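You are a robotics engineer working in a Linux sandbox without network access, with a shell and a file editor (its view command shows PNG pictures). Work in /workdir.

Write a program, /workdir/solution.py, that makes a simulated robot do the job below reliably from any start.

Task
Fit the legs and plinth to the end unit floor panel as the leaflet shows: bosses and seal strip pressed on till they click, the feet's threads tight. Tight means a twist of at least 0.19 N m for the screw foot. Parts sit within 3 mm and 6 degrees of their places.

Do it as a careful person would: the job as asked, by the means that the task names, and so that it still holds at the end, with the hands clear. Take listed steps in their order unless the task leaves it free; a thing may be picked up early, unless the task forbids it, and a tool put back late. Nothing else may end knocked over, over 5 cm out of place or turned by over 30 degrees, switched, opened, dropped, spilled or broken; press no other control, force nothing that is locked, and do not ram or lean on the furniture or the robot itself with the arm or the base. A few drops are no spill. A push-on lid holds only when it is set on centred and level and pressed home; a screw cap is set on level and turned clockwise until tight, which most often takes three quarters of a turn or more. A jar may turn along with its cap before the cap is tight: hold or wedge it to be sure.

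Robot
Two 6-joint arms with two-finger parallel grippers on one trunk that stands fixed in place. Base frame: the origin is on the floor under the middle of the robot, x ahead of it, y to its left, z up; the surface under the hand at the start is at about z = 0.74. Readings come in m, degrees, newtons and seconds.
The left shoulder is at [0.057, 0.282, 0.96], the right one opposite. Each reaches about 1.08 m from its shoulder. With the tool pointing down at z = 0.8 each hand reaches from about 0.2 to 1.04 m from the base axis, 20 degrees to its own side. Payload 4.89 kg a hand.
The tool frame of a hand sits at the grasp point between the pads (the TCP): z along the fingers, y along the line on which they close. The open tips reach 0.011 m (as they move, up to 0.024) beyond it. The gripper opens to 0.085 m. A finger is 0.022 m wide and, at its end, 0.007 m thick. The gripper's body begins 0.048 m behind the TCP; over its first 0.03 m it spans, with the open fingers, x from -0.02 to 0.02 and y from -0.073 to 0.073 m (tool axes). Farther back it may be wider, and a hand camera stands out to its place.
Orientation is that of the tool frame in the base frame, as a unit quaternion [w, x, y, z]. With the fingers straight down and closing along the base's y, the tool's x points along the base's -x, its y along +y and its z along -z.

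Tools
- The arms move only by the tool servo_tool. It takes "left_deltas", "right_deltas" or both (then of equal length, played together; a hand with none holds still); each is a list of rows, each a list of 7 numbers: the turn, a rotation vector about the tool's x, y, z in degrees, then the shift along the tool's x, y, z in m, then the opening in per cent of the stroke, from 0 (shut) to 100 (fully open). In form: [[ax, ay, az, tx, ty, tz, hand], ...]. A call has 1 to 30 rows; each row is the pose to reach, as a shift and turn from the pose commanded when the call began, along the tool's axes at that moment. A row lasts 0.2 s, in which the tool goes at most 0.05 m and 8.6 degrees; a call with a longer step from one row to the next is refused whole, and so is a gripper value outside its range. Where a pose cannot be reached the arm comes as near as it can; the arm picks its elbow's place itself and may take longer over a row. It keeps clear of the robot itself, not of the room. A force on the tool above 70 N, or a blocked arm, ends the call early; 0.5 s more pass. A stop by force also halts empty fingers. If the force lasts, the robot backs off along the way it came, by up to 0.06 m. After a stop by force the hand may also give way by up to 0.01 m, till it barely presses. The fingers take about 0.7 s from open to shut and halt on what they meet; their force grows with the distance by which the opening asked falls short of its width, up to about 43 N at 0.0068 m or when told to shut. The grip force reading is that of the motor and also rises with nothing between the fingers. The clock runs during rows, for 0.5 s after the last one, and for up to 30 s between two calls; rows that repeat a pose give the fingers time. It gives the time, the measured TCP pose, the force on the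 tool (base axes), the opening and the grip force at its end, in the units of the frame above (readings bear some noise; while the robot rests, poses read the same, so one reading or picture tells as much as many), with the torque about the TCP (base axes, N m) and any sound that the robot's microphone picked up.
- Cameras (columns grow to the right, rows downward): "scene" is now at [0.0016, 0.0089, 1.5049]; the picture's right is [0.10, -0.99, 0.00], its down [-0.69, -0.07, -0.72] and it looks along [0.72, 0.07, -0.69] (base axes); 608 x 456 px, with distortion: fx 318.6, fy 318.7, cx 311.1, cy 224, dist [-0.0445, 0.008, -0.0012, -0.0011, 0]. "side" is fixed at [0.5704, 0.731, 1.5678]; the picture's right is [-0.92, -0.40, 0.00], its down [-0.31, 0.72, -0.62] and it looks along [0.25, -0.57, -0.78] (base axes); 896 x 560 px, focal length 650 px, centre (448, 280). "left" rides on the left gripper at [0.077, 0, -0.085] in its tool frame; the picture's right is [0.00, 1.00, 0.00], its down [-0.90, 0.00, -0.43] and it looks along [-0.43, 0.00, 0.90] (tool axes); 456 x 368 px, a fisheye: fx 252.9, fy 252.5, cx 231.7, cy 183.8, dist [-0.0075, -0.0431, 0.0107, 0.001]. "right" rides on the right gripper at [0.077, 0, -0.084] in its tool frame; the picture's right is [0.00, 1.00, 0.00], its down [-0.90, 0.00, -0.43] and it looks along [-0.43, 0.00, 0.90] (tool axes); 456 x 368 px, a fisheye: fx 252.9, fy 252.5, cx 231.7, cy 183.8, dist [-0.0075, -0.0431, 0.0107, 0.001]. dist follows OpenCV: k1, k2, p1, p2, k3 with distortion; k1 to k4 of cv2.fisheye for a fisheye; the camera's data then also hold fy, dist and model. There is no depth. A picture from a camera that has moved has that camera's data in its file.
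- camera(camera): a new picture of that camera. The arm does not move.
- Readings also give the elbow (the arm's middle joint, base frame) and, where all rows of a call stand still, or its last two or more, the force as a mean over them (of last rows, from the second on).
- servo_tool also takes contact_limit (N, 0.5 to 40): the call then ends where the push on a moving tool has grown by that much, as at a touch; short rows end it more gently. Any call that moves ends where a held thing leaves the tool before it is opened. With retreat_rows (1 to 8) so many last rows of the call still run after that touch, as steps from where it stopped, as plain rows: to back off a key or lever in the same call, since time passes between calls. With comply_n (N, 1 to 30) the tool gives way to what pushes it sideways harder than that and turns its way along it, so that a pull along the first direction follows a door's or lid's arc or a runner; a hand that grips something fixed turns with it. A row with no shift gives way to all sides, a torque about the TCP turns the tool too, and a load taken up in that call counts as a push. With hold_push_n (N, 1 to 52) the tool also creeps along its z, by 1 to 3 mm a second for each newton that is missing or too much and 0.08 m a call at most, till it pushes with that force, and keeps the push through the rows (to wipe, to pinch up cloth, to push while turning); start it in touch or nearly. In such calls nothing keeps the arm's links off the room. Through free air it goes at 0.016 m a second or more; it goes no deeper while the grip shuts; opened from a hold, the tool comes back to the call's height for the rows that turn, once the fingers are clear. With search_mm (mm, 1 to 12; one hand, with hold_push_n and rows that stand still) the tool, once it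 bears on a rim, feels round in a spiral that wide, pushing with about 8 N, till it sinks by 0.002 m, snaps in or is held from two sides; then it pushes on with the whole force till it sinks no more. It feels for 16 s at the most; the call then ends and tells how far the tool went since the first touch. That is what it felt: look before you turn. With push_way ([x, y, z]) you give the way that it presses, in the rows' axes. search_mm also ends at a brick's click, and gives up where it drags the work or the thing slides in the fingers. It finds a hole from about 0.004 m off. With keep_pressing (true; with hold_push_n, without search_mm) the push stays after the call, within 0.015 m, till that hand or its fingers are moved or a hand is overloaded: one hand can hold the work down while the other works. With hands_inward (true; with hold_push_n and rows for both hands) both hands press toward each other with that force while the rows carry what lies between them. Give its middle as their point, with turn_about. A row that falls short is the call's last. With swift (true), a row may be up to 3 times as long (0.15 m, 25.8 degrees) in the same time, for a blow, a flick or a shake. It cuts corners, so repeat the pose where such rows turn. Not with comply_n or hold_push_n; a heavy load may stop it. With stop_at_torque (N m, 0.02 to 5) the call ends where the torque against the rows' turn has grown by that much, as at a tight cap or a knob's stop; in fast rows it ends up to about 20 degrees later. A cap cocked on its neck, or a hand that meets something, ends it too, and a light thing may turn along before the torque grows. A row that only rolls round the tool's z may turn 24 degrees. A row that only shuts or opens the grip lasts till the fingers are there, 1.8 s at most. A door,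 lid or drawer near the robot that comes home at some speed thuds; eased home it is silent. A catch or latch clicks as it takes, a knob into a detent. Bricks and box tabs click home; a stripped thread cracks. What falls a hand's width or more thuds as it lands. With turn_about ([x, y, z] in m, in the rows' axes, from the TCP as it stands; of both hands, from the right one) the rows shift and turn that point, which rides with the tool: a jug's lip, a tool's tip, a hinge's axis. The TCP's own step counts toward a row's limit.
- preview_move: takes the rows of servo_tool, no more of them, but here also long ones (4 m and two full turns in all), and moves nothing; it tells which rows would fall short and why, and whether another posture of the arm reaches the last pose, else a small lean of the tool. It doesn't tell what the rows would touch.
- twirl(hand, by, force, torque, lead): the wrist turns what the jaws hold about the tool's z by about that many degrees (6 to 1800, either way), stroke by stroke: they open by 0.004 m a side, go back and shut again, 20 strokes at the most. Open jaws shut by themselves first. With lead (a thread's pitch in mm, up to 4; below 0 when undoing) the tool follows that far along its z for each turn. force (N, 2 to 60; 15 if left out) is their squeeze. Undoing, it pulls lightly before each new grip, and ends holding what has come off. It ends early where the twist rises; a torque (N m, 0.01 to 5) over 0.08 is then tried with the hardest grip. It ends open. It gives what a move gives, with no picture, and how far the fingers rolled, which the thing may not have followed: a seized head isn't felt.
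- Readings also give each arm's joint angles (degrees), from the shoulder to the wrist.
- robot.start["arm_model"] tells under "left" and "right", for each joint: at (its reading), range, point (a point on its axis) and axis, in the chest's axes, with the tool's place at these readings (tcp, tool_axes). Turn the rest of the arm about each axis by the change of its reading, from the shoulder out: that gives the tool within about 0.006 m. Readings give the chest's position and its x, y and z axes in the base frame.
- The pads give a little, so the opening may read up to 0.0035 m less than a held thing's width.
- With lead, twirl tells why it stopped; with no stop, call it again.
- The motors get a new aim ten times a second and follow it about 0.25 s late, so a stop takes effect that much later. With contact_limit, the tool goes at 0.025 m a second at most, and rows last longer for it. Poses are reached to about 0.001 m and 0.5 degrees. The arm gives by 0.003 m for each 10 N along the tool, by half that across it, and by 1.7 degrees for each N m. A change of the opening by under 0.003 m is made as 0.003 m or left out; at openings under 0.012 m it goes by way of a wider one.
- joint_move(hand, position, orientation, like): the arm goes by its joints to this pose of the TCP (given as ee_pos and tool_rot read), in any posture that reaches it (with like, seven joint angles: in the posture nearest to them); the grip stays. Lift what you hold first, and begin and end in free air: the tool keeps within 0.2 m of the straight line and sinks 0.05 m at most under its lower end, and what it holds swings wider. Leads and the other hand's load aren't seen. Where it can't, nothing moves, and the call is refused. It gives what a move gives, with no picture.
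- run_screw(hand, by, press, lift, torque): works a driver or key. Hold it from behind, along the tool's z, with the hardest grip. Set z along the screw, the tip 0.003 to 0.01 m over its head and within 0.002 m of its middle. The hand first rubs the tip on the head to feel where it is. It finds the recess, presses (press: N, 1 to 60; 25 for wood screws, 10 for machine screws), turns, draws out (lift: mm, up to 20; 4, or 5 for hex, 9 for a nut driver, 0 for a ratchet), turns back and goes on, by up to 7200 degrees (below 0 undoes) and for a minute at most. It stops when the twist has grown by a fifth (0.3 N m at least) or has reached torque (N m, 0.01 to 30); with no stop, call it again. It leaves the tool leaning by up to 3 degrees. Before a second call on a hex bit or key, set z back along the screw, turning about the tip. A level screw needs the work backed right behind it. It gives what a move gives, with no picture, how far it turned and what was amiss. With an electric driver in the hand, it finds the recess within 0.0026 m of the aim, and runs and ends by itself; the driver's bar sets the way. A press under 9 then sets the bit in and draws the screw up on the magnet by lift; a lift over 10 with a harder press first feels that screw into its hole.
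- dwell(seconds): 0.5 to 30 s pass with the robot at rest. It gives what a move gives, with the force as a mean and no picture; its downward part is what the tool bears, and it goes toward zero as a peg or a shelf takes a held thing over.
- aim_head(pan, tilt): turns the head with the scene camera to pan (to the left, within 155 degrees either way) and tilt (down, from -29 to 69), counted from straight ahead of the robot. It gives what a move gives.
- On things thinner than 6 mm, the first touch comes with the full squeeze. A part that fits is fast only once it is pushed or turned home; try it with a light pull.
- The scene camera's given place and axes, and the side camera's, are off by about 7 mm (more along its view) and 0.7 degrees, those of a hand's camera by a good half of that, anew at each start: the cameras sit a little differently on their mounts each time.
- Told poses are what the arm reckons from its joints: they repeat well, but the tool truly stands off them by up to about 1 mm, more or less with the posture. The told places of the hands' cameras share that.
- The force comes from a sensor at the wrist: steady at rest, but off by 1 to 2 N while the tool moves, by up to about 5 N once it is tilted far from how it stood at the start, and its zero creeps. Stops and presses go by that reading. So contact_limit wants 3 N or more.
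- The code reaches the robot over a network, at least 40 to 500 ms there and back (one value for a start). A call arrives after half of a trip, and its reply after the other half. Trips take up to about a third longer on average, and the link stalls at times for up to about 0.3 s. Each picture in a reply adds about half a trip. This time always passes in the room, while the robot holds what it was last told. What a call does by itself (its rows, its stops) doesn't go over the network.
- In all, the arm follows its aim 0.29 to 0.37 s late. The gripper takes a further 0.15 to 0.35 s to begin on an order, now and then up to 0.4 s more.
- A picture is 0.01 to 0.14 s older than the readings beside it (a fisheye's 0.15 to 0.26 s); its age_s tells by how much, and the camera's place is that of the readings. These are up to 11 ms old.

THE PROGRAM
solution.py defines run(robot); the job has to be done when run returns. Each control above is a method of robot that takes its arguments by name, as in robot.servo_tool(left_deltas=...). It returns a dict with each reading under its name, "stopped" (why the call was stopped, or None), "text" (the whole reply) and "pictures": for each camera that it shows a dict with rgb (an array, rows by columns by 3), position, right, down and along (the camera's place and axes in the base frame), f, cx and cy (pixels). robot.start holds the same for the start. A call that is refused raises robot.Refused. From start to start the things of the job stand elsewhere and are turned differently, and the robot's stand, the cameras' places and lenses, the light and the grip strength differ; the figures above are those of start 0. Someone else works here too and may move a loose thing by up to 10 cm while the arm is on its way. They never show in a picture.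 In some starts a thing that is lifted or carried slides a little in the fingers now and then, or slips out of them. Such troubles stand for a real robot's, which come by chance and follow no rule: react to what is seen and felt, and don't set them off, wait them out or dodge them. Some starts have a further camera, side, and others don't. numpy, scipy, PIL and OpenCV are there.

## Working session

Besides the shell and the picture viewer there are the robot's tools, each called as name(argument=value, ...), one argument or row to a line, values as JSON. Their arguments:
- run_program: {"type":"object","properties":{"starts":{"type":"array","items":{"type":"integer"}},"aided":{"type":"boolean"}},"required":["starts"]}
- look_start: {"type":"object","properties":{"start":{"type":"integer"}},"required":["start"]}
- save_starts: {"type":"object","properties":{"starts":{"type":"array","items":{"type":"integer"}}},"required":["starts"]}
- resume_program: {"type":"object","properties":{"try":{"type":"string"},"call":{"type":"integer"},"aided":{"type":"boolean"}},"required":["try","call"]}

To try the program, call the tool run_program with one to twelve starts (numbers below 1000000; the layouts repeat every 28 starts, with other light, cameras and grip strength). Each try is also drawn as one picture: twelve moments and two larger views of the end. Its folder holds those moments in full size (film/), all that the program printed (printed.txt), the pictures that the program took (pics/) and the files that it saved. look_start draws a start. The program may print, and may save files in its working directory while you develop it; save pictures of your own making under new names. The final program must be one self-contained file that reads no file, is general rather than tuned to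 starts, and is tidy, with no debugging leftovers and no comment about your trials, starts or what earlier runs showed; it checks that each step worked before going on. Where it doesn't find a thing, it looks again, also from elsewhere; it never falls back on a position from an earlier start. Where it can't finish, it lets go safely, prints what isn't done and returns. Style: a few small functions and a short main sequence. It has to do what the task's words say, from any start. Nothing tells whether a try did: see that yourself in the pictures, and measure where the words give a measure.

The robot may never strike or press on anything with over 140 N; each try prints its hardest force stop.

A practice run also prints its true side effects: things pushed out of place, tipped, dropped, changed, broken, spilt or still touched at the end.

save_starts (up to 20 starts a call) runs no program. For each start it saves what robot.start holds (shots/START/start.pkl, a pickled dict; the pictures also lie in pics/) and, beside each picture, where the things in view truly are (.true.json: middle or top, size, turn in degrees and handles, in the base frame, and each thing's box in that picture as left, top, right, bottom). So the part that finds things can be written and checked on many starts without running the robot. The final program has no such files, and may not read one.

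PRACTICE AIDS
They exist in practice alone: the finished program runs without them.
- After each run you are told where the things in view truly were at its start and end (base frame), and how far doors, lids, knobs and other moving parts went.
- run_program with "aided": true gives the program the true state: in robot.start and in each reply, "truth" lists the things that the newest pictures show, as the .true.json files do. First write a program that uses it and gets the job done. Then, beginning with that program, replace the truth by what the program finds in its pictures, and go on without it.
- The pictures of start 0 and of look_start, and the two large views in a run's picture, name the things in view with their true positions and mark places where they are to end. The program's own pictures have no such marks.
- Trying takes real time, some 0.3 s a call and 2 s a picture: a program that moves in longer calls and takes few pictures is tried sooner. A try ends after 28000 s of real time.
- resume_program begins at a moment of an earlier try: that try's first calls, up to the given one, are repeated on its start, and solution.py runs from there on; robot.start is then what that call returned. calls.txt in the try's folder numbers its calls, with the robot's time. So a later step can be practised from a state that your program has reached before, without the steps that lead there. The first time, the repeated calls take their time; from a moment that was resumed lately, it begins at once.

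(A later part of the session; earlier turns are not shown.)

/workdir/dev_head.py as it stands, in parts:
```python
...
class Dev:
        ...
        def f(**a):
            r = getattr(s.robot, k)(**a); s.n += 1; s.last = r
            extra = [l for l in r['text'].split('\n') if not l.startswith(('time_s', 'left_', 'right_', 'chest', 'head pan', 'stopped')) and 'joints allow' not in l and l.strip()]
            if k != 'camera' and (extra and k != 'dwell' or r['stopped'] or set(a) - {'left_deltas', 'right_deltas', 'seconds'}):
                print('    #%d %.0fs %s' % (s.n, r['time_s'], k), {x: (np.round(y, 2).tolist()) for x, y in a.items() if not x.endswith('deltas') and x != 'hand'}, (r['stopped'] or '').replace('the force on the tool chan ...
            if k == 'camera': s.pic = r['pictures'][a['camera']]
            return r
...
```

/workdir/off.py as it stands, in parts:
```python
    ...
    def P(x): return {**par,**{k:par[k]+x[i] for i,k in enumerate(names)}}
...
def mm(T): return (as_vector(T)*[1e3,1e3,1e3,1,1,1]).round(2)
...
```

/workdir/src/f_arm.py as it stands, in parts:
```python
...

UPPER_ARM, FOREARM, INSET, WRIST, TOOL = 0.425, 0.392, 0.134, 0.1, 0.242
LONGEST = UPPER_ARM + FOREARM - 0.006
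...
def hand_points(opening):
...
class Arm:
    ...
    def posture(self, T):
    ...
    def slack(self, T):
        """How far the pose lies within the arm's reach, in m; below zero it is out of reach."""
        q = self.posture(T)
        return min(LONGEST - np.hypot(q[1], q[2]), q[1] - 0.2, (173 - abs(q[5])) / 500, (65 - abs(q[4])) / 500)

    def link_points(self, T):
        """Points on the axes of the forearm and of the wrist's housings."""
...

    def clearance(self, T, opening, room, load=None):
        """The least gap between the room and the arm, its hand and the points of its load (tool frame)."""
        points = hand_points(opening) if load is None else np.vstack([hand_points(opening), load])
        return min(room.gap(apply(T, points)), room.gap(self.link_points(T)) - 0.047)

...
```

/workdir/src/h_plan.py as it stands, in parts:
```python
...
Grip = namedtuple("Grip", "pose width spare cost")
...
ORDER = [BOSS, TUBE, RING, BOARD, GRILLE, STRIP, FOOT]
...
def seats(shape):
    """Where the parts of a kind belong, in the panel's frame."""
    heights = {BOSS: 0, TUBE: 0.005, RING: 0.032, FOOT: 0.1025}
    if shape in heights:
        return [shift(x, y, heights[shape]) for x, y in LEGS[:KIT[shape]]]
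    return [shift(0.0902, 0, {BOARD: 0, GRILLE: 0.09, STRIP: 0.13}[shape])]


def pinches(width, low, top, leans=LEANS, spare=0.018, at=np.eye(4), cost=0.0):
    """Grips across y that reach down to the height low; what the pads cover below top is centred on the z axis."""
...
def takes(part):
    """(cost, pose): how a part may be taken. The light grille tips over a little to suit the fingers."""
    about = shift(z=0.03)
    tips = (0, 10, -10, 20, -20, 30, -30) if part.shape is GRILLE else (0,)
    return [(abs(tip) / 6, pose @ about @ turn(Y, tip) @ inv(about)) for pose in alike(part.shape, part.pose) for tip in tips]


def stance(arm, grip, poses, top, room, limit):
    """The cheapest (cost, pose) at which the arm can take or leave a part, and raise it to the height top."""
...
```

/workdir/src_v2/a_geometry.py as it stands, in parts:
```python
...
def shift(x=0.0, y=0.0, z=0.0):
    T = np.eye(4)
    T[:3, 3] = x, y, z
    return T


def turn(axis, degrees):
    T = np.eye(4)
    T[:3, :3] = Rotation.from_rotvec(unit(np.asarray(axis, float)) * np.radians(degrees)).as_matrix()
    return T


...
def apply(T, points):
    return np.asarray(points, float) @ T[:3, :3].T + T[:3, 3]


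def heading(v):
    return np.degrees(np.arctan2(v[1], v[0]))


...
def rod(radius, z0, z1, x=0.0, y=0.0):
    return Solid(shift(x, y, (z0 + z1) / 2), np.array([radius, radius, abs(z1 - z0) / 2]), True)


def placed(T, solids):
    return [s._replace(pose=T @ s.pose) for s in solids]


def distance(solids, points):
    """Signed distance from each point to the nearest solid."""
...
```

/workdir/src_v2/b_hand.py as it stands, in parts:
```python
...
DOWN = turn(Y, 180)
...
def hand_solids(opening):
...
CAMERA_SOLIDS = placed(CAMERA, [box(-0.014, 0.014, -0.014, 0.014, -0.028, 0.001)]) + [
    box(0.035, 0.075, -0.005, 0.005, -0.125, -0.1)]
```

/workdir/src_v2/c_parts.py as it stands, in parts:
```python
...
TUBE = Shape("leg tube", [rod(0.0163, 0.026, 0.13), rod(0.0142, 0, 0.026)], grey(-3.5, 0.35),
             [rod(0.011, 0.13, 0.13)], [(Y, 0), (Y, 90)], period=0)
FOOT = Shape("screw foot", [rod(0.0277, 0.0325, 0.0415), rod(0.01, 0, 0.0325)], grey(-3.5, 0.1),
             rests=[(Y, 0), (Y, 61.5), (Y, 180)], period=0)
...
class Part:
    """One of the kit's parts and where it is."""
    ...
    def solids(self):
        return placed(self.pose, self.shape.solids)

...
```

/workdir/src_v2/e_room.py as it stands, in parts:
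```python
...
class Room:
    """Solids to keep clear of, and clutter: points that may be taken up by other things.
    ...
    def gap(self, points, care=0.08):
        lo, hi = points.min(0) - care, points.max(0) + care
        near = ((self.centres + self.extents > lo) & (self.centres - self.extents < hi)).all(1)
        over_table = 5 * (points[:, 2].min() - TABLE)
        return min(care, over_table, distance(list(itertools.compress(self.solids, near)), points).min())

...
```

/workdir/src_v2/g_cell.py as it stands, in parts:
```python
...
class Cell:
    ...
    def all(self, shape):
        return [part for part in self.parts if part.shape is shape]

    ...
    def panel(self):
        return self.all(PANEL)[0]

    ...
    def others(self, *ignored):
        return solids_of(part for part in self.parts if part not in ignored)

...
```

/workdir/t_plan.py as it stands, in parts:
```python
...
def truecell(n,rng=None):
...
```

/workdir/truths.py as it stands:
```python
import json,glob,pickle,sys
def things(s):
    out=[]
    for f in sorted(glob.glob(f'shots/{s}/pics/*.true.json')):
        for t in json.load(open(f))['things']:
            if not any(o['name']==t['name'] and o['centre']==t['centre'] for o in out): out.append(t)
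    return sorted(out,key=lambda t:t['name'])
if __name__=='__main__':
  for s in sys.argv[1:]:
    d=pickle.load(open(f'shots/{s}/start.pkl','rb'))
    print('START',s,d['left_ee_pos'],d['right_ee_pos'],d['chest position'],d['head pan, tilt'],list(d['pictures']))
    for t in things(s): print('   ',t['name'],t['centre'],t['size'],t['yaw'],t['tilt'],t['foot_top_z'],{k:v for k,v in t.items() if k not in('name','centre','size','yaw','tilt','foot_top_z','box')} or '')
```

View /workdir/runs/025_start2/film.png

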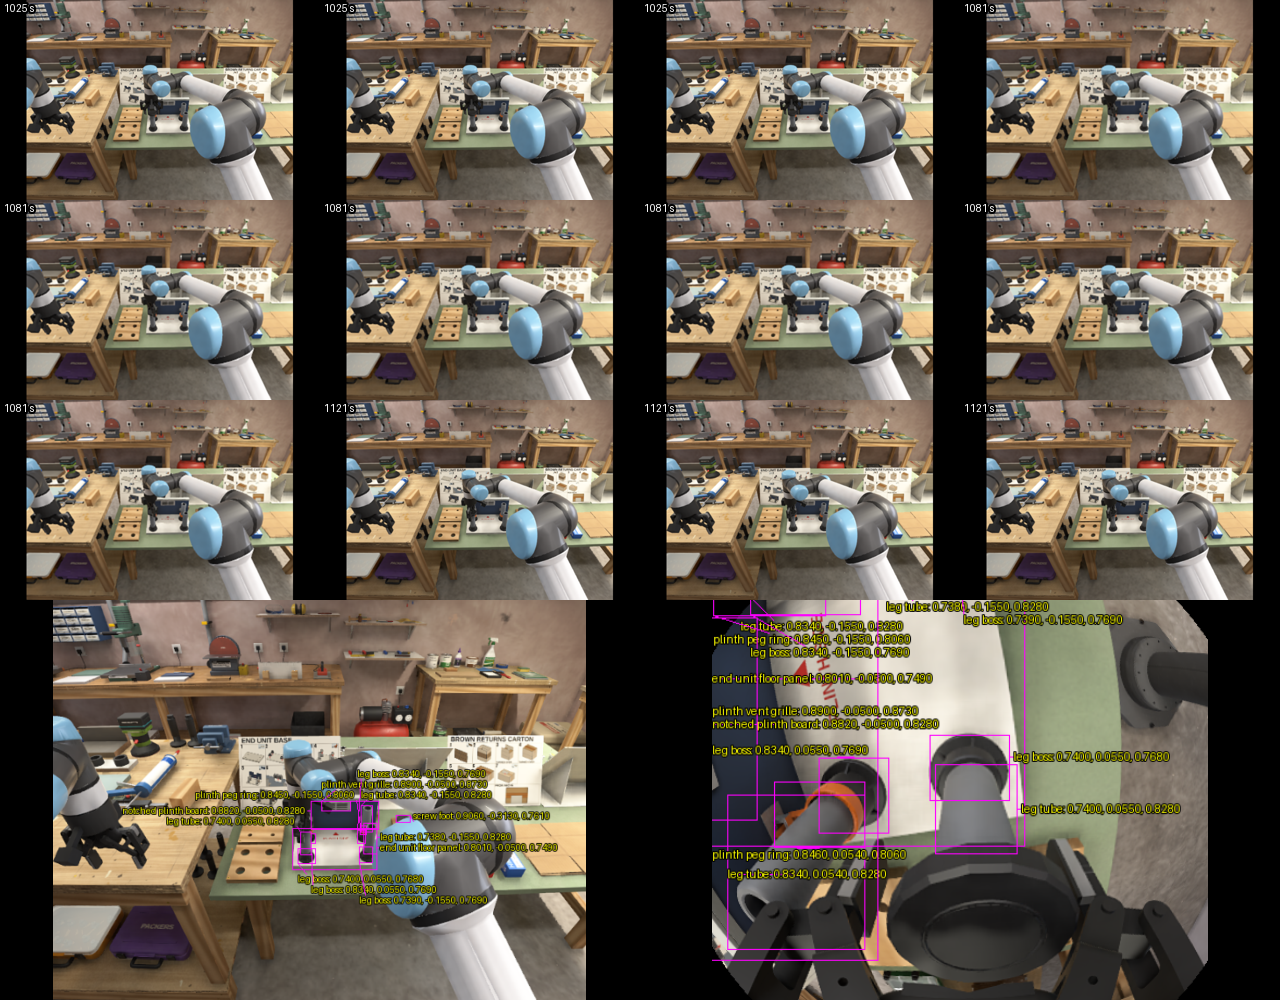

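```bash
cd /workdir && cp -r src src_v3 && python3 - <<'E'
import re
p='src/f_arm.py'; s=open(p).read()
s=s.replace('''    def clearance(self, T, opening, room, load=None):''','''    def solids(self, T, opening):
        links = [rod(LINK, z - LINK, z + LINK, x, y) for x, y, z in self.link_points(T)]
        return links + placed(T, hand_solids(opening) + CAMERA_SOLIDS)

    def clearance(self, T, opening, room, load=None):''')
s=s.replace("room.gap(self.link_points(T)) - 0.047)","room.gap(self.link_points(T)) - LINK)")
s=s.replace("UPPER_ARM, FOREARM, INSET, WRIST, TOOL = 0.425, 0.392, 0.134, 0.1, 0.242","UPPER_ARM, FOREARM, INSET, WRIST, TOOL, LINK = 0.425, 0.392, 0.134, 0.1, 0.242, 0.047")
open(p,'w').write(s)
E
cat > t_turn.py <<'E'
from t_plan import *
def sweep_of(arm, grip, foot, room):
    """The longest clockwise run of headings through which the arm can turn the foot."""
    free={}
    for way in range(0,360,8):
        T=foot@turn(Z,-way)@grip.pose
        free[way]=arm.slack(T)>0.003 and arm.slack(shift(z=0.04)@T)>0.002 and arm.clearance(T,grip.width+grip.spare,room)>0.002
    runs=[list(run) for ok,run in itertools.groupby(range(0,720,8),lambda w:free[w%360]) if ok]
    return max(runs,key=len,default=[])
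if __name__=='__main__':
  for n in map(int,sys.argv[1:]):
    cell=truecell(n); P=cell.panel.pose; t0=time.time(); out=[]
    cell.parts=[cell.panel]+[Part(sh,P@s) for sh in ORDER for s in seats(sh)]
    for tube,foot in zip(cell.all(TUBE),cell.all(FOOT)):
        o='(%.2f %.2f)'%tuple(tube.pose[:2,3])
        for turner,holder in (cell.arms,cell.arms[::-1]):
            best=max(((sweep_of(turner,g,foot.pose,cell.room(foot)),g,l) for l in (0,-10,10,-20,20,-30,30) for g in pinches(0.0554,0.032,0.0415,(l,),0.012)),key=lambda e:len(e[0]))
            run,g,l=best; o+=' %s%d:%d'%(turner.name[0],l,8*len(run))
            if len(run)<5: continue
            swept=[s for w in run[::4] for s in turner.solids(foot.pose@turn(Z,-w)@g.pose,g.width+g.spare)]
            room=Room(cell.furniture+cell.others(tube)+swept,cell.clutter); b=(20,None)
            for lean in (-60,-70,-80):
              for low in (0.06,0.075,0.09):
                for h in pinches(0.0326,low,0.13,(lean,),0.014):
                    c,pose=stance(holder,h,takes(tube),tube.pose[2,3],room,b[0])
                    if pose is not None: b=(c,pose,lean,low,heading((pose@h.pose)[:3,2]))
            o+=' [%.1f %d %.0f hd%d]'%(b[0],b[2],1000*b[3],b[4]) if b[1] is not None else ' [XXX]'
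        out.append(o)
    print(n,'\n   '.join(out),round(time.time()-t0),flush=True)
E
export OMP_NUM_THREADS=1; (python3 t_turn.py 2 0 1 > /tmp/a.txt &  python3 t_turn.py 7 22 5 > /tmp/b.txt; wait); cat /tmp/a.txt /tmp/b.txt; python3 -c "
from truths import things
for n in range(28):
    t=[t for t in things(n) if 'panel' in t['name']][0]; print(n,t['centre'][:2],t['yaw'],end=' | ')"
```

```text
2 (0.83 0.05) l0:344 [XXX] r-30:160 [XXX]
   (0.83 -0.15) l-30:112 [XXX] r0:344 [XXX]
   (0.74 0.05) l0:344 [0.0 -80 60 hd29] r0:344 [0.0 -80 60 hd-15]
   (0.74 -0.15) l-10:168 [0.0 -80 60 hd14] r0:344 [0.0 -80 60 hd-30] 26
0 (0.75 0.03) l0:344 [XXX] r10:344 [XXX]
   (0.76 0.24) l0:344 [XXX] r-30:120 [XXX]
   (0.85 0.02) l0:344 [2.5 -70 60 hd73] r-30:160 [XXX]
   (0.85 0.23) l0:344 [XXX] r0:0 24
1 (0.81 0.14) l0:344 [XXX] r-30:136 [XXX]
   (0.82 -0.07) l-30:160 [XXX] r0:344 [XXX]
   (0.72 0.13) l0:344 [0.0 -80 60 hd31] r0:344 [0.0 -80 60 hd-13]
   (0.73 -0.08) l0:344 [0.0 -80 60 hd16] r0:344 [0.0 -80 60 hd-28] 26
7 (0.77 0.06) l0:336 [XXX] r0:344 [XXX]
   (0.77 0.27) l20:352 [XXX] r-30:64 [XXX]
   (0.86 0.06) l0:344 [2.3 -70 60 hd73] r-30:128 [XXX]
   (0.87 0.27) l0:336 [XXX] r0:0 21
22 (0.80 -0.03) l0:344 [XXX] r0:344 [XXX]
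   (0.80 0.18) l0:344 [XXX] r-30:112 [XXX]
   (0.89 -0.03) l-30:120 [XXX] r-30:144 [XXX]
   (0.90 0.18) l0:344 [XXX] r0:0 21
5 (0.83 0.11) l0:344 [XXX] r-30:144 [XXX]
   (0.82 -0.10) l-30:152 [XXX] r0:344 [XXX]
   (0.73 0.12) l20:352 [0.0 -80 60 hd27] r0:344 [0.0 -80 60 hd-17]
   (0.72 -0.09) l0:344 [0.0 -80 60 hd12] r0:344 [0.0 -80 60 hd-32] 26
0 [0.788, 0.131] 89.0 | 1 [0.785, 0.031] -88.0 | 2 [0.8, -0.05] -90.0 | 3 [0.79, 0.081] -88.0 | 4 [0.8, 0.15] -90.0 | 5 [0.789, 0.008] -92.0 | 6 [0.788, 0.061] -91.0 | 7 [0.805, 0.168] 89.0 | 8 [0.809, 0.169] -93.0 | 9 [0.805, 0.065] -97.0 | 10 [0.818, 0.129] -93.0 | 11 [0.808, 0.06] -94.0 | 12 [0.81, 0.167] -92.0 | 13 [0.796, 0.113] -92.0 | 14 [0.8, -0.05] -90.0 | 15 [0.807, -0.022] -95.0 | 16 [0.804, 0.07] -90.0 | 17 [0.801, 0.015] -88.0 | 18 [0.796, 0.039] -92.0 | 19 [0.798, 0.157] -91.0 | 20 [0.805, 0.025] -90.0 | 21 [0.815, 0.112] -89.0 | 22 [0.835, 0.077] 89.0 | 23 [0.793, 0.053] -91.0 | 24 [0.815, 0.023] -92.0 | 25 [0.803, 0.06] -84.0 | 26 [0.8, 0.05] -90.0 | 27 [0.796, 0.07] -90.0 | 
```

```bash
cd /workdir && cat > t_turn.py <<'E'
from t_plan import *
def longest(free):
    runs=[list(run) for ok,run in itertools.groupby(range(0,720,12),lambda w:w%360 in free) if ok]
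    return max(runs,key=len,default=[])
if __name__=='__main__':
  for n in map(int,sys.argv[1:]):
    cell=truecell(n); P=cell.panel.pose; t0=time.time(); out=[]
    cell.parts=[cell.panel]+[Part(sh,P@s) for sh in ORDER[:-1] for s in seats(sh)]
    for tube,seat in zip(cell.all(TUBE),seats(FOOT)):
        foot=Part(FOOT,P@seat); cell.parts.append(foot)
        o='(%.2f %.2f)'%tuple(tube.pose[:2,3])
        for turner,holder in (cell.arms,cell.arms[::-1]):
            room=cell.room(foot); sweeps=[]
            for l in (0,-15,15,-30,30,-45):
                g,=pinches(0.0554,0.032,0.0415,(l,),0.012); Ts={w:foot.pose@turn(Z,-w)@g.pose for w in range(0,360,12)}
                sweeps.append((l,{w:T for w,T in Ts.items() if turner.slack(T)>0.003 and turner.slack(shift(z=0.03)@T)>0.002 and turner.clearance(T,0.0674,room)>0.002}))
            o+='\n      %s turns free %s'%(turner.name[0],[(l,12*len(longest(f))) for l,f in sweeps]); room=cell.room(tube); res=[]
            for lean in (-45,-55,-65,-75,60,75):
              for low in (0.06,0.075,0.09):
                h,=pinches(0.0326,low,0.13,(lean,),0.014)
                for way in range(0,360,10):
                    T=tube.pose@turn(Z,way)@h.pose; stops=[T,T@shift(z=-0.055)]
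                    if min(holder.slack(S) for S in stops)<0.003: continue
                    gap=min(holder.clearance(S,0.0466,room) for S in stops)
                    if gap<0.003: continue
                    res.append((gap,lean,low,T))
            o+=' holds:%d'%len(res); fin=[]
            for gap,lean,low,T in sorted(res,key=lambda e:-min(e[0],0.012)+1e-4*e[1]+0.01*e[2])[:25]:
                r=Room(holder.solids(T,0.033),cell.clutter)
                run,l=max(((longest({w for w,S in f.items() if turner.clearance(S,0.0674,r)>0.008}),l) for l,f in sweeps if len(longest(f))>2),key=lambda e:len(e[0]),default=([],0))
                fin.append((12*len(run),l,'hold',lean,round(1000*low),'hd%d'%heading(T[:3,2]),'gap%d'%(1000*gap)))
                if len(run)>27: break
            o+=' '+str(sorted(fin)[::-1][:2])
        out.append(o)
    print(n,'\n   '.join(out),round(time.time()-t0),flush=True)
E
export OMP_NUM_THREADS=1; (python3 t_turn.py 2 0 8 > /tmp/a.txt &  python3 t_turn.py 7 22 > /tmp/b.txt; wait); cat /tmp/a.txt /tmp/b.txt | tr -d "'"
```

```text
2 (0.83 0.05)
      l turns free [(0, 336), (-15, 228), (15, 108), (-30, 204), (30, 96), (-45, 192)] holds:0 []
      r turns free [(0, 0), (-15, 144), (15, 72), (-30, 168), (30, 84), (-45, 168)] holds:0 []
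   (0.83 -0.15)
      l turns free [(0, 0), (-15, 0), (15, 0), (-30, 108), (30, 48), (-45, 132)] holds:0 []
      r turns free [(0, 348), (-15, 312), (15, 156), (-30, 240), (30, 120), (-45, 216)] holds:0 []
   (0.74 0.05)
      l turns free [(0, 336), (-15, 336), (15, 336), (-30, 288), (30, 144), (-45, 240)] holds:103 [(336, 0, hold, -75, 60, hd0, gap16)]
      r turns free [(0, 348), (-15, 288), (15, 144), (-30, 228), (30, 120), (-45, 204)] holds:73 [(348, 0, hold, -75, 60, hd0, gap16)]
   (0.74 -0.15)
      l turns free [(0, 0), (-15, 180), (15, 84), (-30, 180), (30, 84), (-45, 180)] holds:107 [(180, -15, hold, -75, 60, hd9, gap16), (180, -15, hold, -75, 60, hd49, gap16)]
      r turns free [(0, 348), (-15, 348), (15, 348), (-30, 336), (30, 348), (-45, 276)] holds:76 [(348, 0, hold, -75, 60, hd0, gap16)] 31
0 (0.75 0.03)
      l turns free [(0, 336), (-15, 336), (15, 336), (-30, 252), (30, 120), (-45, 228)] holds:0 []
      r turns free [(0, 348), (-15, 288), (15, 144), (-30, 228), (30, 120), (-45, 216)] holds:0 []
   (0.76 0.24)
      l turns free [(0, 348), (-15, 336), (15, 348), (-30, 336), (30, 348), (-45, 276)] holds:0 []
      r turns free [(0, 0), (-15, 24), (15, 12), (-30, 120), (30, 60), (-45, 132)] holds:0 []
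   (0.85 0.02)
      l turns free [(0, 336), (-15, 180), (15, 84), (-30, 180), (30, 84), (-45, 180)] holds:21 [(336, 0, hold, -75, 60, hd68, gap13)]
      r turns free [(0, 0), (-15, 144), (15, 72), (-30, 168), (30, 84), (-45, 168)] holds:8 [(96, -45, hold, 60, 60, hd-111, gap13), (84, -45, hold, 60, 60, hd-101, gap10)]
   (0.85 0.23)
      l turns free [(0, 348), (-15, 336), (15, 180), (-30, 240), (30, 120), (-45, 216)] holds:0 []
      r turns free [(0, 0), (-15, 0), (15, 0), (-30, 0), (30, 0), (-45, 72)] holds:15 [(72, -45, hold, -65, 60, hd-101, gap14), (60, -45, hold, -65, 60, hd-91, gap14)] 25
8 (0.85 0.27)
      l turns free [(0, 348), (-15, 348), (15, 348), (-30, 240), (30, 120), (-45, 216)] holds:0 []
      r turns free [(0, 0), (-15, 0), (15, 0), (-30, 0), (30, 0), (-45, 48)] holds:0 []
   (0.84 0.06)
      l turns free [(0, 348), (-15, 228), (15, 120), (-30, 204), (30, 108), (-45, 192)] holds:0 []
      r turns free [(0, 0), (-15, 132), (15, 72), (-30, 156), (30, 84), (-45, 156)] holds:0 []
   (0.75 0.28)
      l turns free [(0, 348), (-15, 348), (15, 348), (-30, 336), (30, 348), (-45, 288)] holds:66 [(348, 0, hold, -75, 60, hd-2, gap16)]
      r turns free [(0, 0), (-15, 0), (15, 0), (-30, 84), (30, 36), (-45, 108)] holds:108 [(96, -45, hold, -65, 60, hd-103, gap14), (84, -30, hold, -75, 60, hd36, gap16)]
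   (0.74 0.07)
      l turns free [(0, 348), (-15, 348), (15, 348), (-30, 288), (30, 144), (-45, 252)] holds:94 [(348, 0, hold, -75, 60, hd-2, gap16)]
      r turns free [(0, 336), (-15, 252), (15, 120), (-30, 216), (30, 108), (-45, 204)] holds:106 [(336, 0, hold, -75, 60, hd-2, gap16)] 23
7 (0.77 0.06)
      l turns free [(0, 336), (-15, 336), (15, 336), (-30, 252), (30, 120), (-45, 228)] holds:0 []
      r turns free [(0, 348), (-15, 228), (15, 120), (-30, 204), (30, 108), (-45, 192)] holds:0 []
   (0.77 0.27)
      l turns free [(0, 348), (-15, 348), (15, 348), (-30, 348), (30, 348), (-45, 276)] holds:0 []
      r turns free [(0, 0), (-15, 0), (15, 0), (-30, 72), (30, 36), (-45, 108)] holds:0 []
   (0.86 0.06)
      l turns free [(0, 348), (-15, 192), (15, 96), (-30, 180), (30, 96), (-45, 180)] holds:16 [(348, 0, hold, -75, 60, hd68, gap13)]
      r turns free [(0, 0), (-15, 96), (15, 48), (-30, 132), (30, 72), (-45, 144)] holds:7 [(72, -45, hold, 60, 60, hd-101, gap10), (60, -30, hold, -65, 75, hd-101, gap7)]
   (0.87 0.27)
      l turns free [(0, 348), (-15, 300), (15, 156), (-30, 228), (30, 120), (-45, 216)] holds:0 []
      r turns free [(0, 0), (-15, 0), (15, 0), (-30, 0), (30, 0), (-45, 0)] holds:14 [(0, 0, hold, 60, 75, hd-91, gap4), (0, 0, hold, 60, 75, hd-81, gap4)] 23
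22 (0.80 -0.03)
      l turns free [(0, 348), (-15, 216), (15, 108), (-30, 192), (30, 96), (-45, 192)] holds:0 []
      r turns free [(0, 336), (-15, 264), (15, 132), (-30, 216), (30, 108), (-45, 204)] holds:0 []
   (0.80 0.18)
      l turns free [(0, 336), (-15, 336), (15, 336), (-30, 276), (30, 132), (-45, 240)] holds:0 []
      r turns free [(0, 0), (-15, 24), (15, 12), (-30, 120), (30, 60), (-45, 132)] holds:0 []
   (0.89 -0.03)
      l turns free [(0, 0), (-15, 60), (15, 24), (-30, 120), (30, 60), (-45, 144)] holds:12 [(72, -45, hold, 60, 60, hd98, gap13), (72, -45, hold, -65, 60, hd78, gap14)]
      r turns free [(0, 0), (-15, 120), (15, 60), (-30, 156), (30, 72), (-45, 156)] holds:4 [(72, -45, hold, 60, 60, hd-101, gap10), (48, -15, hold, -55, 60, hd-101, gap9)]
   (0.90 0.18)
      l turns free [(0, 336), (-15, 204), (15, 96), (-30, 192), (30, 96), (-45, 180)] holds:0 []
      r turns free [(0, 0), (-15, 0), (15, 0), (-30, 0), (30, 0), (-45, 72)] holds:13 [(72, -45, hold, -65, 60, hd-101, gap14), (60, -45, hold, -65, 60, hd-91, gap14)] 24
```

```bash
cd /workdir && cat > t_d.py <<'E'
from t_plan import *
cell=truecell(int(sys.argv[1])); P=cell.panel.pose; k=int(sys.argv[2]); holder=cell.arms[int(sys.argv[3])]
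cell.parts=[cell.panel]+[Part(sh,P@s) for sh in ORDER[:-1] for s in seats(sh)]
tube=cell.all(TUBE)[k]; cell.parts.append(Part(FOOT,P@seats(FOOT)[k]))
for lean,low in ((-45,.075),(-60,0.075),(-75,0.075),(-75,.09),(-88,0.09),(70,0.06),(85,0.06)):
  h,=pinches(0.0326,low,0.13,(lean,),0.014); print('lean',lean,low,mm(h.pose)[:3])
  for way in range(0,360,15):
    T=tube.pose@turn(Z,way)@h.pose; sl=holder.slack(T)
    if sl<-0.02: continue
    g={}
    for S in (T,T@shift(z=-0.055)):
      for p in cell.parts:
        if p is not tube:
            for nm,d in (('h',distance(p.solids,apply(S,hand_points(0.0466))).min()),('l',distance(p.solids,holder.link_points(S)).min()-LINK)):
                key=nm+':'+p.shape.name.split()[-1]; g[key]=min(g.get(key,1),d)
    bad={k:round(1000*v) for k,v in g.items() if v<0.004}
    if min(g.values())>-0.008: print('    hd%d sl%d'%(heading(T[:3,2]),1000*sl),bad)
E
export OMP_NUM_THREADS=1; python3 t_d.py 2 0 1; echo LEFT;  python3 t_d.py 2 0 0
```

```text
lean -45 0.075 [-3.55  0.   99.41]
    hd0 sl90 {'h:tube': 1, 'h:foot': -2}
    hd14 sl115 {'h:tube': -1, 'h:foot': -2}
    hd29 sl117 {'h:tube': -3, 'h:foot': -2}
    hd44 sl92 {'h:tube': -4, 'h:foot': -2}
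    hd59 sl70 {'h:tube': 0, 'h:board': 2, 'h:strip': 2, 'h:foot': -2}
    hd74 sl52 {'h:board': -4, 'h:grille': -3, 'h:strip': -5, 'h:foot': -2}
    hd89 sl42 {'h:board': -6, 'h:grille': 0, 'h:strip': -5, 'h:foot': -2}
    hd104 sl40 {'h:board': -8, 'h:grille': -4, 'h:strip': -6, 'h:foot': -2}
    hd119 sl-9 {'h:board': -8, 'h:grille': -8, 'h:strip': -6, 'h:foot': -2}
    hd-60 sl-12 {'h:tube': 0, 'h:board': 2, 'h:strip': 2, 'h:foot': -2}
    hd-45 sl33 {'h:tube': -4, 'h:foot': -2}
    hd-30 sl51 {'h:tube': -3, 'h:foot': -2}
    hd-15 sl68 {'h:tube': -1, 'h:foot': -2}
lean -60 0.075 [-4.34  0.   96.28]
    hd59 sl51 {'h:tube': -1}
    hd89 sl12 {'h:tube': -3, 'h:board': -7, 'h:grille': -6, 'h:strip': -6}
    hd104 sl11 {'h:board': -8, 'h:grille': -8, 'h:strip': -6}
lean -75 0.075 [-4.84  0.   91.71]
lean -75 0.09 [ -4.84   0.   106.71]
lean -88 0.09 [ -5.01   0.   101.81]
lean 70 0.06 [ 4.71  0.   78.38]
lean 85 0.06 [ 5.    0.   73.01]
LEFT
lean -45 0.075 [-3.55  0.   99.41]
    hd0 sl101 {'h:tube': 1, 'h:foot': -2}
    hd14 sl77 {'h:tube': -1, 'h:foot': -2}
    hd29 sl58 {'h:tube': -3, 'h:foot': -2}
    hd44 sl45 {'h:tube': -4, 'h:foot': -2}
    hd59 sl40 {'h:tube': 0, 'h:board': 2, 'h:strip': 2, 'h:foot': -2}
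    hd74 sl10 {'h:board': -4, 'h:grille': -3, 'h:strip': -5, 'h:foot': -2}
    hd-120 sl18 {'h:board': -8, 'h:strip': -5, 'h:foot': -2}
    hd-105 sl41 {'h:board': -8, 'h:strip': -4, 'h:foot': -2}
    hd-90 sl40 {'h:board': -6, 'h:strip': -4, 'h:foot': -2}
    hd-75 sl46 {'h:board': -4, 'h:strip': -4, 'h:foot': -2}
    hd-60 sl60 {'h:tube': 0, 'h:board': 2, 'h:strip': 2, 'h:foot': -2}
    hd-45 sl81 {'h:tube': -4, 'h:foot': -2}
    hd-30 sl105 {'h:tube': -3, 'h:foot': -2}
    hd-15 sl127 {'h:tube': -1, 'h:foot': -2}
lean -60 0.075 [-4.34  0.   96.28]
    hd59 sl10 {'h:tube': -1}
    hd74 sl-8 {'h:board': -2, 'h:grille': -3, 'h:strip': -6}
    hd-120 sl-3 {'h:board': -8, 'h:strip': -5}
    hd-105 sl15 {'h:board': -8, 'h:strip': -5}
    hd-90 sl10 {'h:board': -6, 'h:strip': -5}
    hd-75 sl18 {'h:board': -2, 'h:strip': -1}
    hd-60 sl38 {'h:tube': -1}
lean -75 0.075 [-4.84  0.   91.71]
    hd-105 sl-7 {'h:board': -8, 'h:strip': 1}
    hd-90 sl-19 {'h:board': -6}
    hd-75 sl-7 {'h:board': -1}
    hd-60 sl20 {'h:tube': -1}
lean -75 0.09 [ -4.84   0.   106.71]
    hd-105 sl-7 {'h:board': -8, 'h:strip': -5, 'h:foot': 3}
    hd-90 sl-19 {'h:board': -6, 'h:strip': -5, 'h:foot': 3}
    hd-75 sl-7 {'h:board': -1, 'h:strip': -3, 'h:foot': 3}
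    hd-60 sl20 {'h:tube': 0, 'h:foot': 3}
lean -88 0.09 [ -5.01   0.   101.81]
    hd-105 sl-18 {'h:board': -7, 'h:strip': 4}
    hd-60 sl13 {'h:tube': 3}
lean 70 0.06 [ 4.71  0.   78.38]
    hd-105 sl0 {'h:board': -8, 'h:strip': -2}
    hd-90 sl-9 {'h:board': -6}
    hd-75 sl0 {'h:board': -1}
    hd-60 sl25 {'h:tube': -1}
lean 85 0.06 [ 5.    0.   73.01]
    hd-105 sl-17 {'h:board': -7}
    hd-75 sl-19 {'h:board': 0}
    hd-60 sl2 {'h:tube': 2}
```

```bash
cd /workdir && python3 - <<'E'
s=open('t_turn.py').read()
s=s.replace("""            for lean in (-45,-55,-65,-75,60,75):
              for low in (0.06,0.075,0.09):
                h,=pinches(0.0326,low,0.13,(lean,),0.014)
                for way in range(0,360,10):""","""            for lean in (-45,-52,-60,-70,60,70):
              for low in (0.08,0.095,0.105):
                h=Grip(shift(z=low)@DOWN@turn(Y,lean)@shift(z=-0.0135),0.0326,0.009,0)
                for way in range(0,360,5):""").replace("0.0466","0.0416").replace("(0,-15,15,-30,30,-45)","(0,-15,-30,-45,-55)").replace("-min(e[0],0.012)+1e-4*e[1]+0.01*e[2]","-min(e[0],0.008)+1e-4*abs(abs(e[1])-70)+0.01*e[2]")
open('t_turn.py','w').write(s)
E
export OMP_NUM_THREADS=1; (python3 t_turn.py 2 0 8 > /tmp/a.txt &  python3 t_turn.py 7 22 > /tmp/b.txt; wait); cat /tmp/a.txt /tmp/b.txt | tr -d "'" | sed 's/free \[[^]]*\]//'
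```

```text
2 (0.83 0.05)
      l turns  holds:6 [(48, 0, hold, -52, 80, hd64, gap3), (36, -15, hold, 60, 95, hd59, gap3)]
      r turns  holds:10 [(36, -30, hold, -52, 80, hd-65, gap4), (24, -30, hold, -45, 80, hd-65, gap3)]
   (0.83 -0.15)
      l turns  holds:22 [(48, -30, hold, 60, 80, hd69, gap4), (48, -45, hold, 60, 80, hd64, gap5)]
      r turns  holds:4 [(60, -15, hold, -52, 80, hd-65, gap3), (48, -30, hold, 60, 95, hd-60, gap3)]
   (0.74 0.05)
      l turns  holds:285 [(144, -30, hold, -70, 80, hd69, gap12), (132, -15, hold, -70, 80, hd64, gap12)]
      r turns  holds:245 [(156, -30, hold, -70, 80, hd-110, gap12), (156, -45, hold, 70, 80, hd-115, gap8)]
   (0.74 -0.15)
      l turns  holds:327 [(144, -45, hold, -70, 80, hd114, gap8), (144, -55, hold, -70, 80, hd109, gap12)]
      r turns  holds:240 [(132, -15, hold, 70, 80, hd-60, gap12), (132, -15, hold, -70, 80, hd-65, gap12)] 96
0 (0.75 0.03)
      l turns  holds:14 [(132, -30, hold, 60, 80, hd108, gap4), (120, -30, hold, 60, 80, hd113, gap5)]
      r turns  holds:12 [(120, -30, hold, 60, 80, hd-116, gap5), (120, -30, hold, -60, 80, hd-116, gap5)]
   (0.76 0.24)
      l turns  holds:6 [(120, -30, hold, 60, 80, hd113, gap5), (120, -30, hold, -60, 80, hd113, gap5)]
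      r turns  holds:27 [(132, -45, hold, 70, 80, hd-116, gap9), (132, -45, hold, -70, 80, hd-116, gap9)]
   (0.85 0.02)
      l turns  holds:63 [(108, 0, hold, 70, 80, hd73, gap12), (108, 0, hold, 70, 80, hd68, gap12)]
      r turns  holds:24 [(108, -30, hold, 60, 80, hd-111, gap11), (108, -30, hold, 60, 80, hd-106, gap11)]
   (0.85 0.23)
      l turns  holds:0 []
      r turns  holds:64 [(60, -45, hold, 60, 80, hd-106, gap11), (60, -45, hold, 60, 80, hd-101, gap11)] 73
8 (0.85 0.27)
      l turns  holds:1 [(36, -30, hold, -45, 80, hd61, gap3)]
      r turns  holds:18 [(24, -55, hold, 60, 80, hd-73, gap4), (24, -55, hold, -60, 80, hd-73, gap4)]
   (0.84 0.06)
      l turns  holds:26 [(108, 0, hold, 70, 80, hd66, gap5), (108, 0, hold, -70, 80, hd66, gap5)]
      r turns  holds:18 [(60, -30, hold, 60, 80, hd-68, gap5), (60, -30, hold, -60, 80, hd-68, gap5)]
   (0.75 0.28)
      l turns  holds:200 [(132, -15, hold, 70, 80, hd66, gap12), (132, -15, hold, -70, 80, hd66, gap12)]
      r turns  holds:356 [(132, -55, hold, 70, 80, hd-118, gap8), (132, -55, hold, 70, 80, hd-113, gap12)]
   (0.74 0.07)
      l turns  holds:295 [(132, -15, hold, -70, 80, hd76, gap12), (132, -15, hold, -70, 80, hd71, gap12)]
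      r turns  holds:293 [(108, 0, hold, 70, 80, hd-63, gap12), (108, 0, hold, 70, 80, hd-53, gap12)] 90
7 (0.77 0.06)
      l turns  holds:14 [(132, -30, hold, 60, 80, hd108, gap4), (120, -30, hold, 60, 80, hd113, gap5)]
      r turns  holds:12 [(120, -30, hold, 60, 80, hd-116, gap5), (120, -30, hold, -60, 80, hd-116, gap5)]
   (0.77 0.27)
      l turns  holds:0 []
      r turns  holds:23 [(108, -45, hold, 70, 80, hd-116, gap9), (108, -45, hold, 70, 80, hd-111, gap5)]
   (0.86 0.06)
      l turns  holds:57 [(108, 0, hold, 70, 80, hd73, gap12), (108, 0, hold, 70, 80, hd68, gap12)]
      r turns  holds:21 [(96, -30, hold, 60, 80, hd-106, gap11), (84, -30, hold, 60, 80, hd-101, gap5)]
   (0.87 0.27)
      l turns  holds:0 []
      r turns  holds:56 [(36, -55, hold, 70, 80, hd-96, gap10), (36, -55, hold, 70, 80, hd-101, gap12)] 65
22 (0.80 -0.03)
      l turns  holds:16 [(144, -45, hold, 70, 80, hd113, gap9), (144, -45, hold, -70, 80, hd113, gap9)]
      r turns  holds:6 [(120, -30, hold, 60, 80, hd-116, gap5), (120, -30, hold, -60, 80, hd-116, gap5)]
   (0.80 0.18)
      l turns  holds:0 []
      r turns  holds:14 [(108, -30, hold, 70, 80, hd-111, gap5), (108, -30, hold, -70, 80, hd-111, gap5)]
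   (0.89 -0.03)
      l turns  holds:47 [(84, -45, hold, 60, 80, hd98, gap11), (84, -45, hold, -60, 80, hd98, gap11)]
      r turns  holds:10 [(84, -30, hold, 60, 80, hd-101, gap5), (84, -30, hold, -60, 80, hd-101, gap7)]
   (0.90 0.18)
      l turns  holds:0 []
      r turns  holds:42 [(60, -45, hold, 60, 80, hd-101, gap11), (60, -45, hold, -60, 80, hd-101, gap11)] 57
```

```bash
cd /workdir && cat > t_d.py <<'E'
from t_plan import *
cell=truecell(2); P=cell.panel.pose; k=2; turner,holder=cell.arms
tube=P@seats(TUBE)[k]; foot=P@seats(FOOT)[k]
g,=pinches(0.0554,0.032,0.0415,(0,),0.012)
for lean,low in ((-70,.08),(-75,0.072)):
  for way in range(0,360,5):
    T=tube@turn(Z,way)@shift(z=low)@DOWN@turn(Y,lean)@shift(z=-0.0135)
    if abs(heading(T[:3,2])-69)<2.6: break
  sol=holder.solids(T,0.033); print(lean,T[:3,3],holder.posture(T)); print(holder.link_points(T)[[0,11,12,17,18,22,23,25]])
  for w in range(0,360,30):
    S=foot@turn(Z,-w)@g.pose
    d=[distance([s],apply(S,hand_points(0.0674))).min() for s in sol]; e=[distance([s],turner.link_points(S)).min()-LINK for s in sol]
    print(w,np.argmin(d),round(min(d),4),np.argmin(e),round(min(e),4))
print(turner.link_points(S)[[0,11,12,17,18,22,23,25]])
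E
export OMP_NUM_THREADS=1; python3 t_d.py
```

```text
-70 [0.7342 0.0431 0.8476] [ 10.7488   0.5744  -0.111   54.5534  53.861  -29.8951]
[[ 0.4175 -0.3523  1.1796]
 [ 0.6244 -0.3131  0.8489]
 [ 0.6281 -0.3327  0.8489]
 [ 0.5994 -0.1814  0.8489]
 [ 0.5823 -0.1847  0.8245]
 [ 0.6564 -0.1706  0.9304]
 [ 0.6467 -0.1971  0.9406]
 [ 0.6725 -0.1265  0.9133]]
0 28 0.0009 28 0.1389
30 28 0.0009 28 0.1389
60 28 0.0106 28 0.1389
90 38 0.0222 28 0.1389
120 33 0.0244 28 0.1389
150 33 0.0179 28 0.1389
180 28 0.0009 28 0.1389
210 28 0.0009 28 0.1389
240 28 0.0106 28 0.1389
270 38 0.0222 28 0.1389
300 33 0.0244 28 0.1389
330 33 0.0179 28 0.1389
-75 [0.734  0.0427 0.8385] [ 10.2235   0.5808  -0.147   61.9734  56.5769 -23.9544]
[[ 0.4343 -0.3527  1.1497]
 [ 0.6316 -0.3171  0.8129]
 [ 0.6352 -0.3368  0.8129]
 [ 0.6078 -0.1853  0.8129]
 [ 0.594  -0.1878  0.7864]
 [ 0.6541 -0.1769  0.9011]
 [ 0.6442 -0.2041  0.9089]
 [ 0.6706 -0.1315  0.8882]]
0 28 0.0168 28 0.1548
30 28 0.0168 28 0.1548
60 28 0.0221 28 0.1548
90 38 0.0331 28 0.1548
120 33 0.035 28 0.1548
150 33 0.0299 28 0.1548
180 28 0.0168 28 0.1548
210 28 0.0168 28 0.1548
240 28 0.0221 28 0.1548
270 38 0.0331 28 0.1548
300 33 0.035 28 0.1548
330 33 0.0299 28 0.1548
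[[0.3311 0.3304 1.2748]
 [0.6855 0.2136 1.1546]
 [0.6918 0.2326 1.1546]
 [0.6435 0.0863 1.1546]
 [0.615  0.0957 1.1546]
 [0.7385 0.055  1.1546]
 [0.7385 0.055  1.1846]
 [0.7385 0.055  1.1046]]
```

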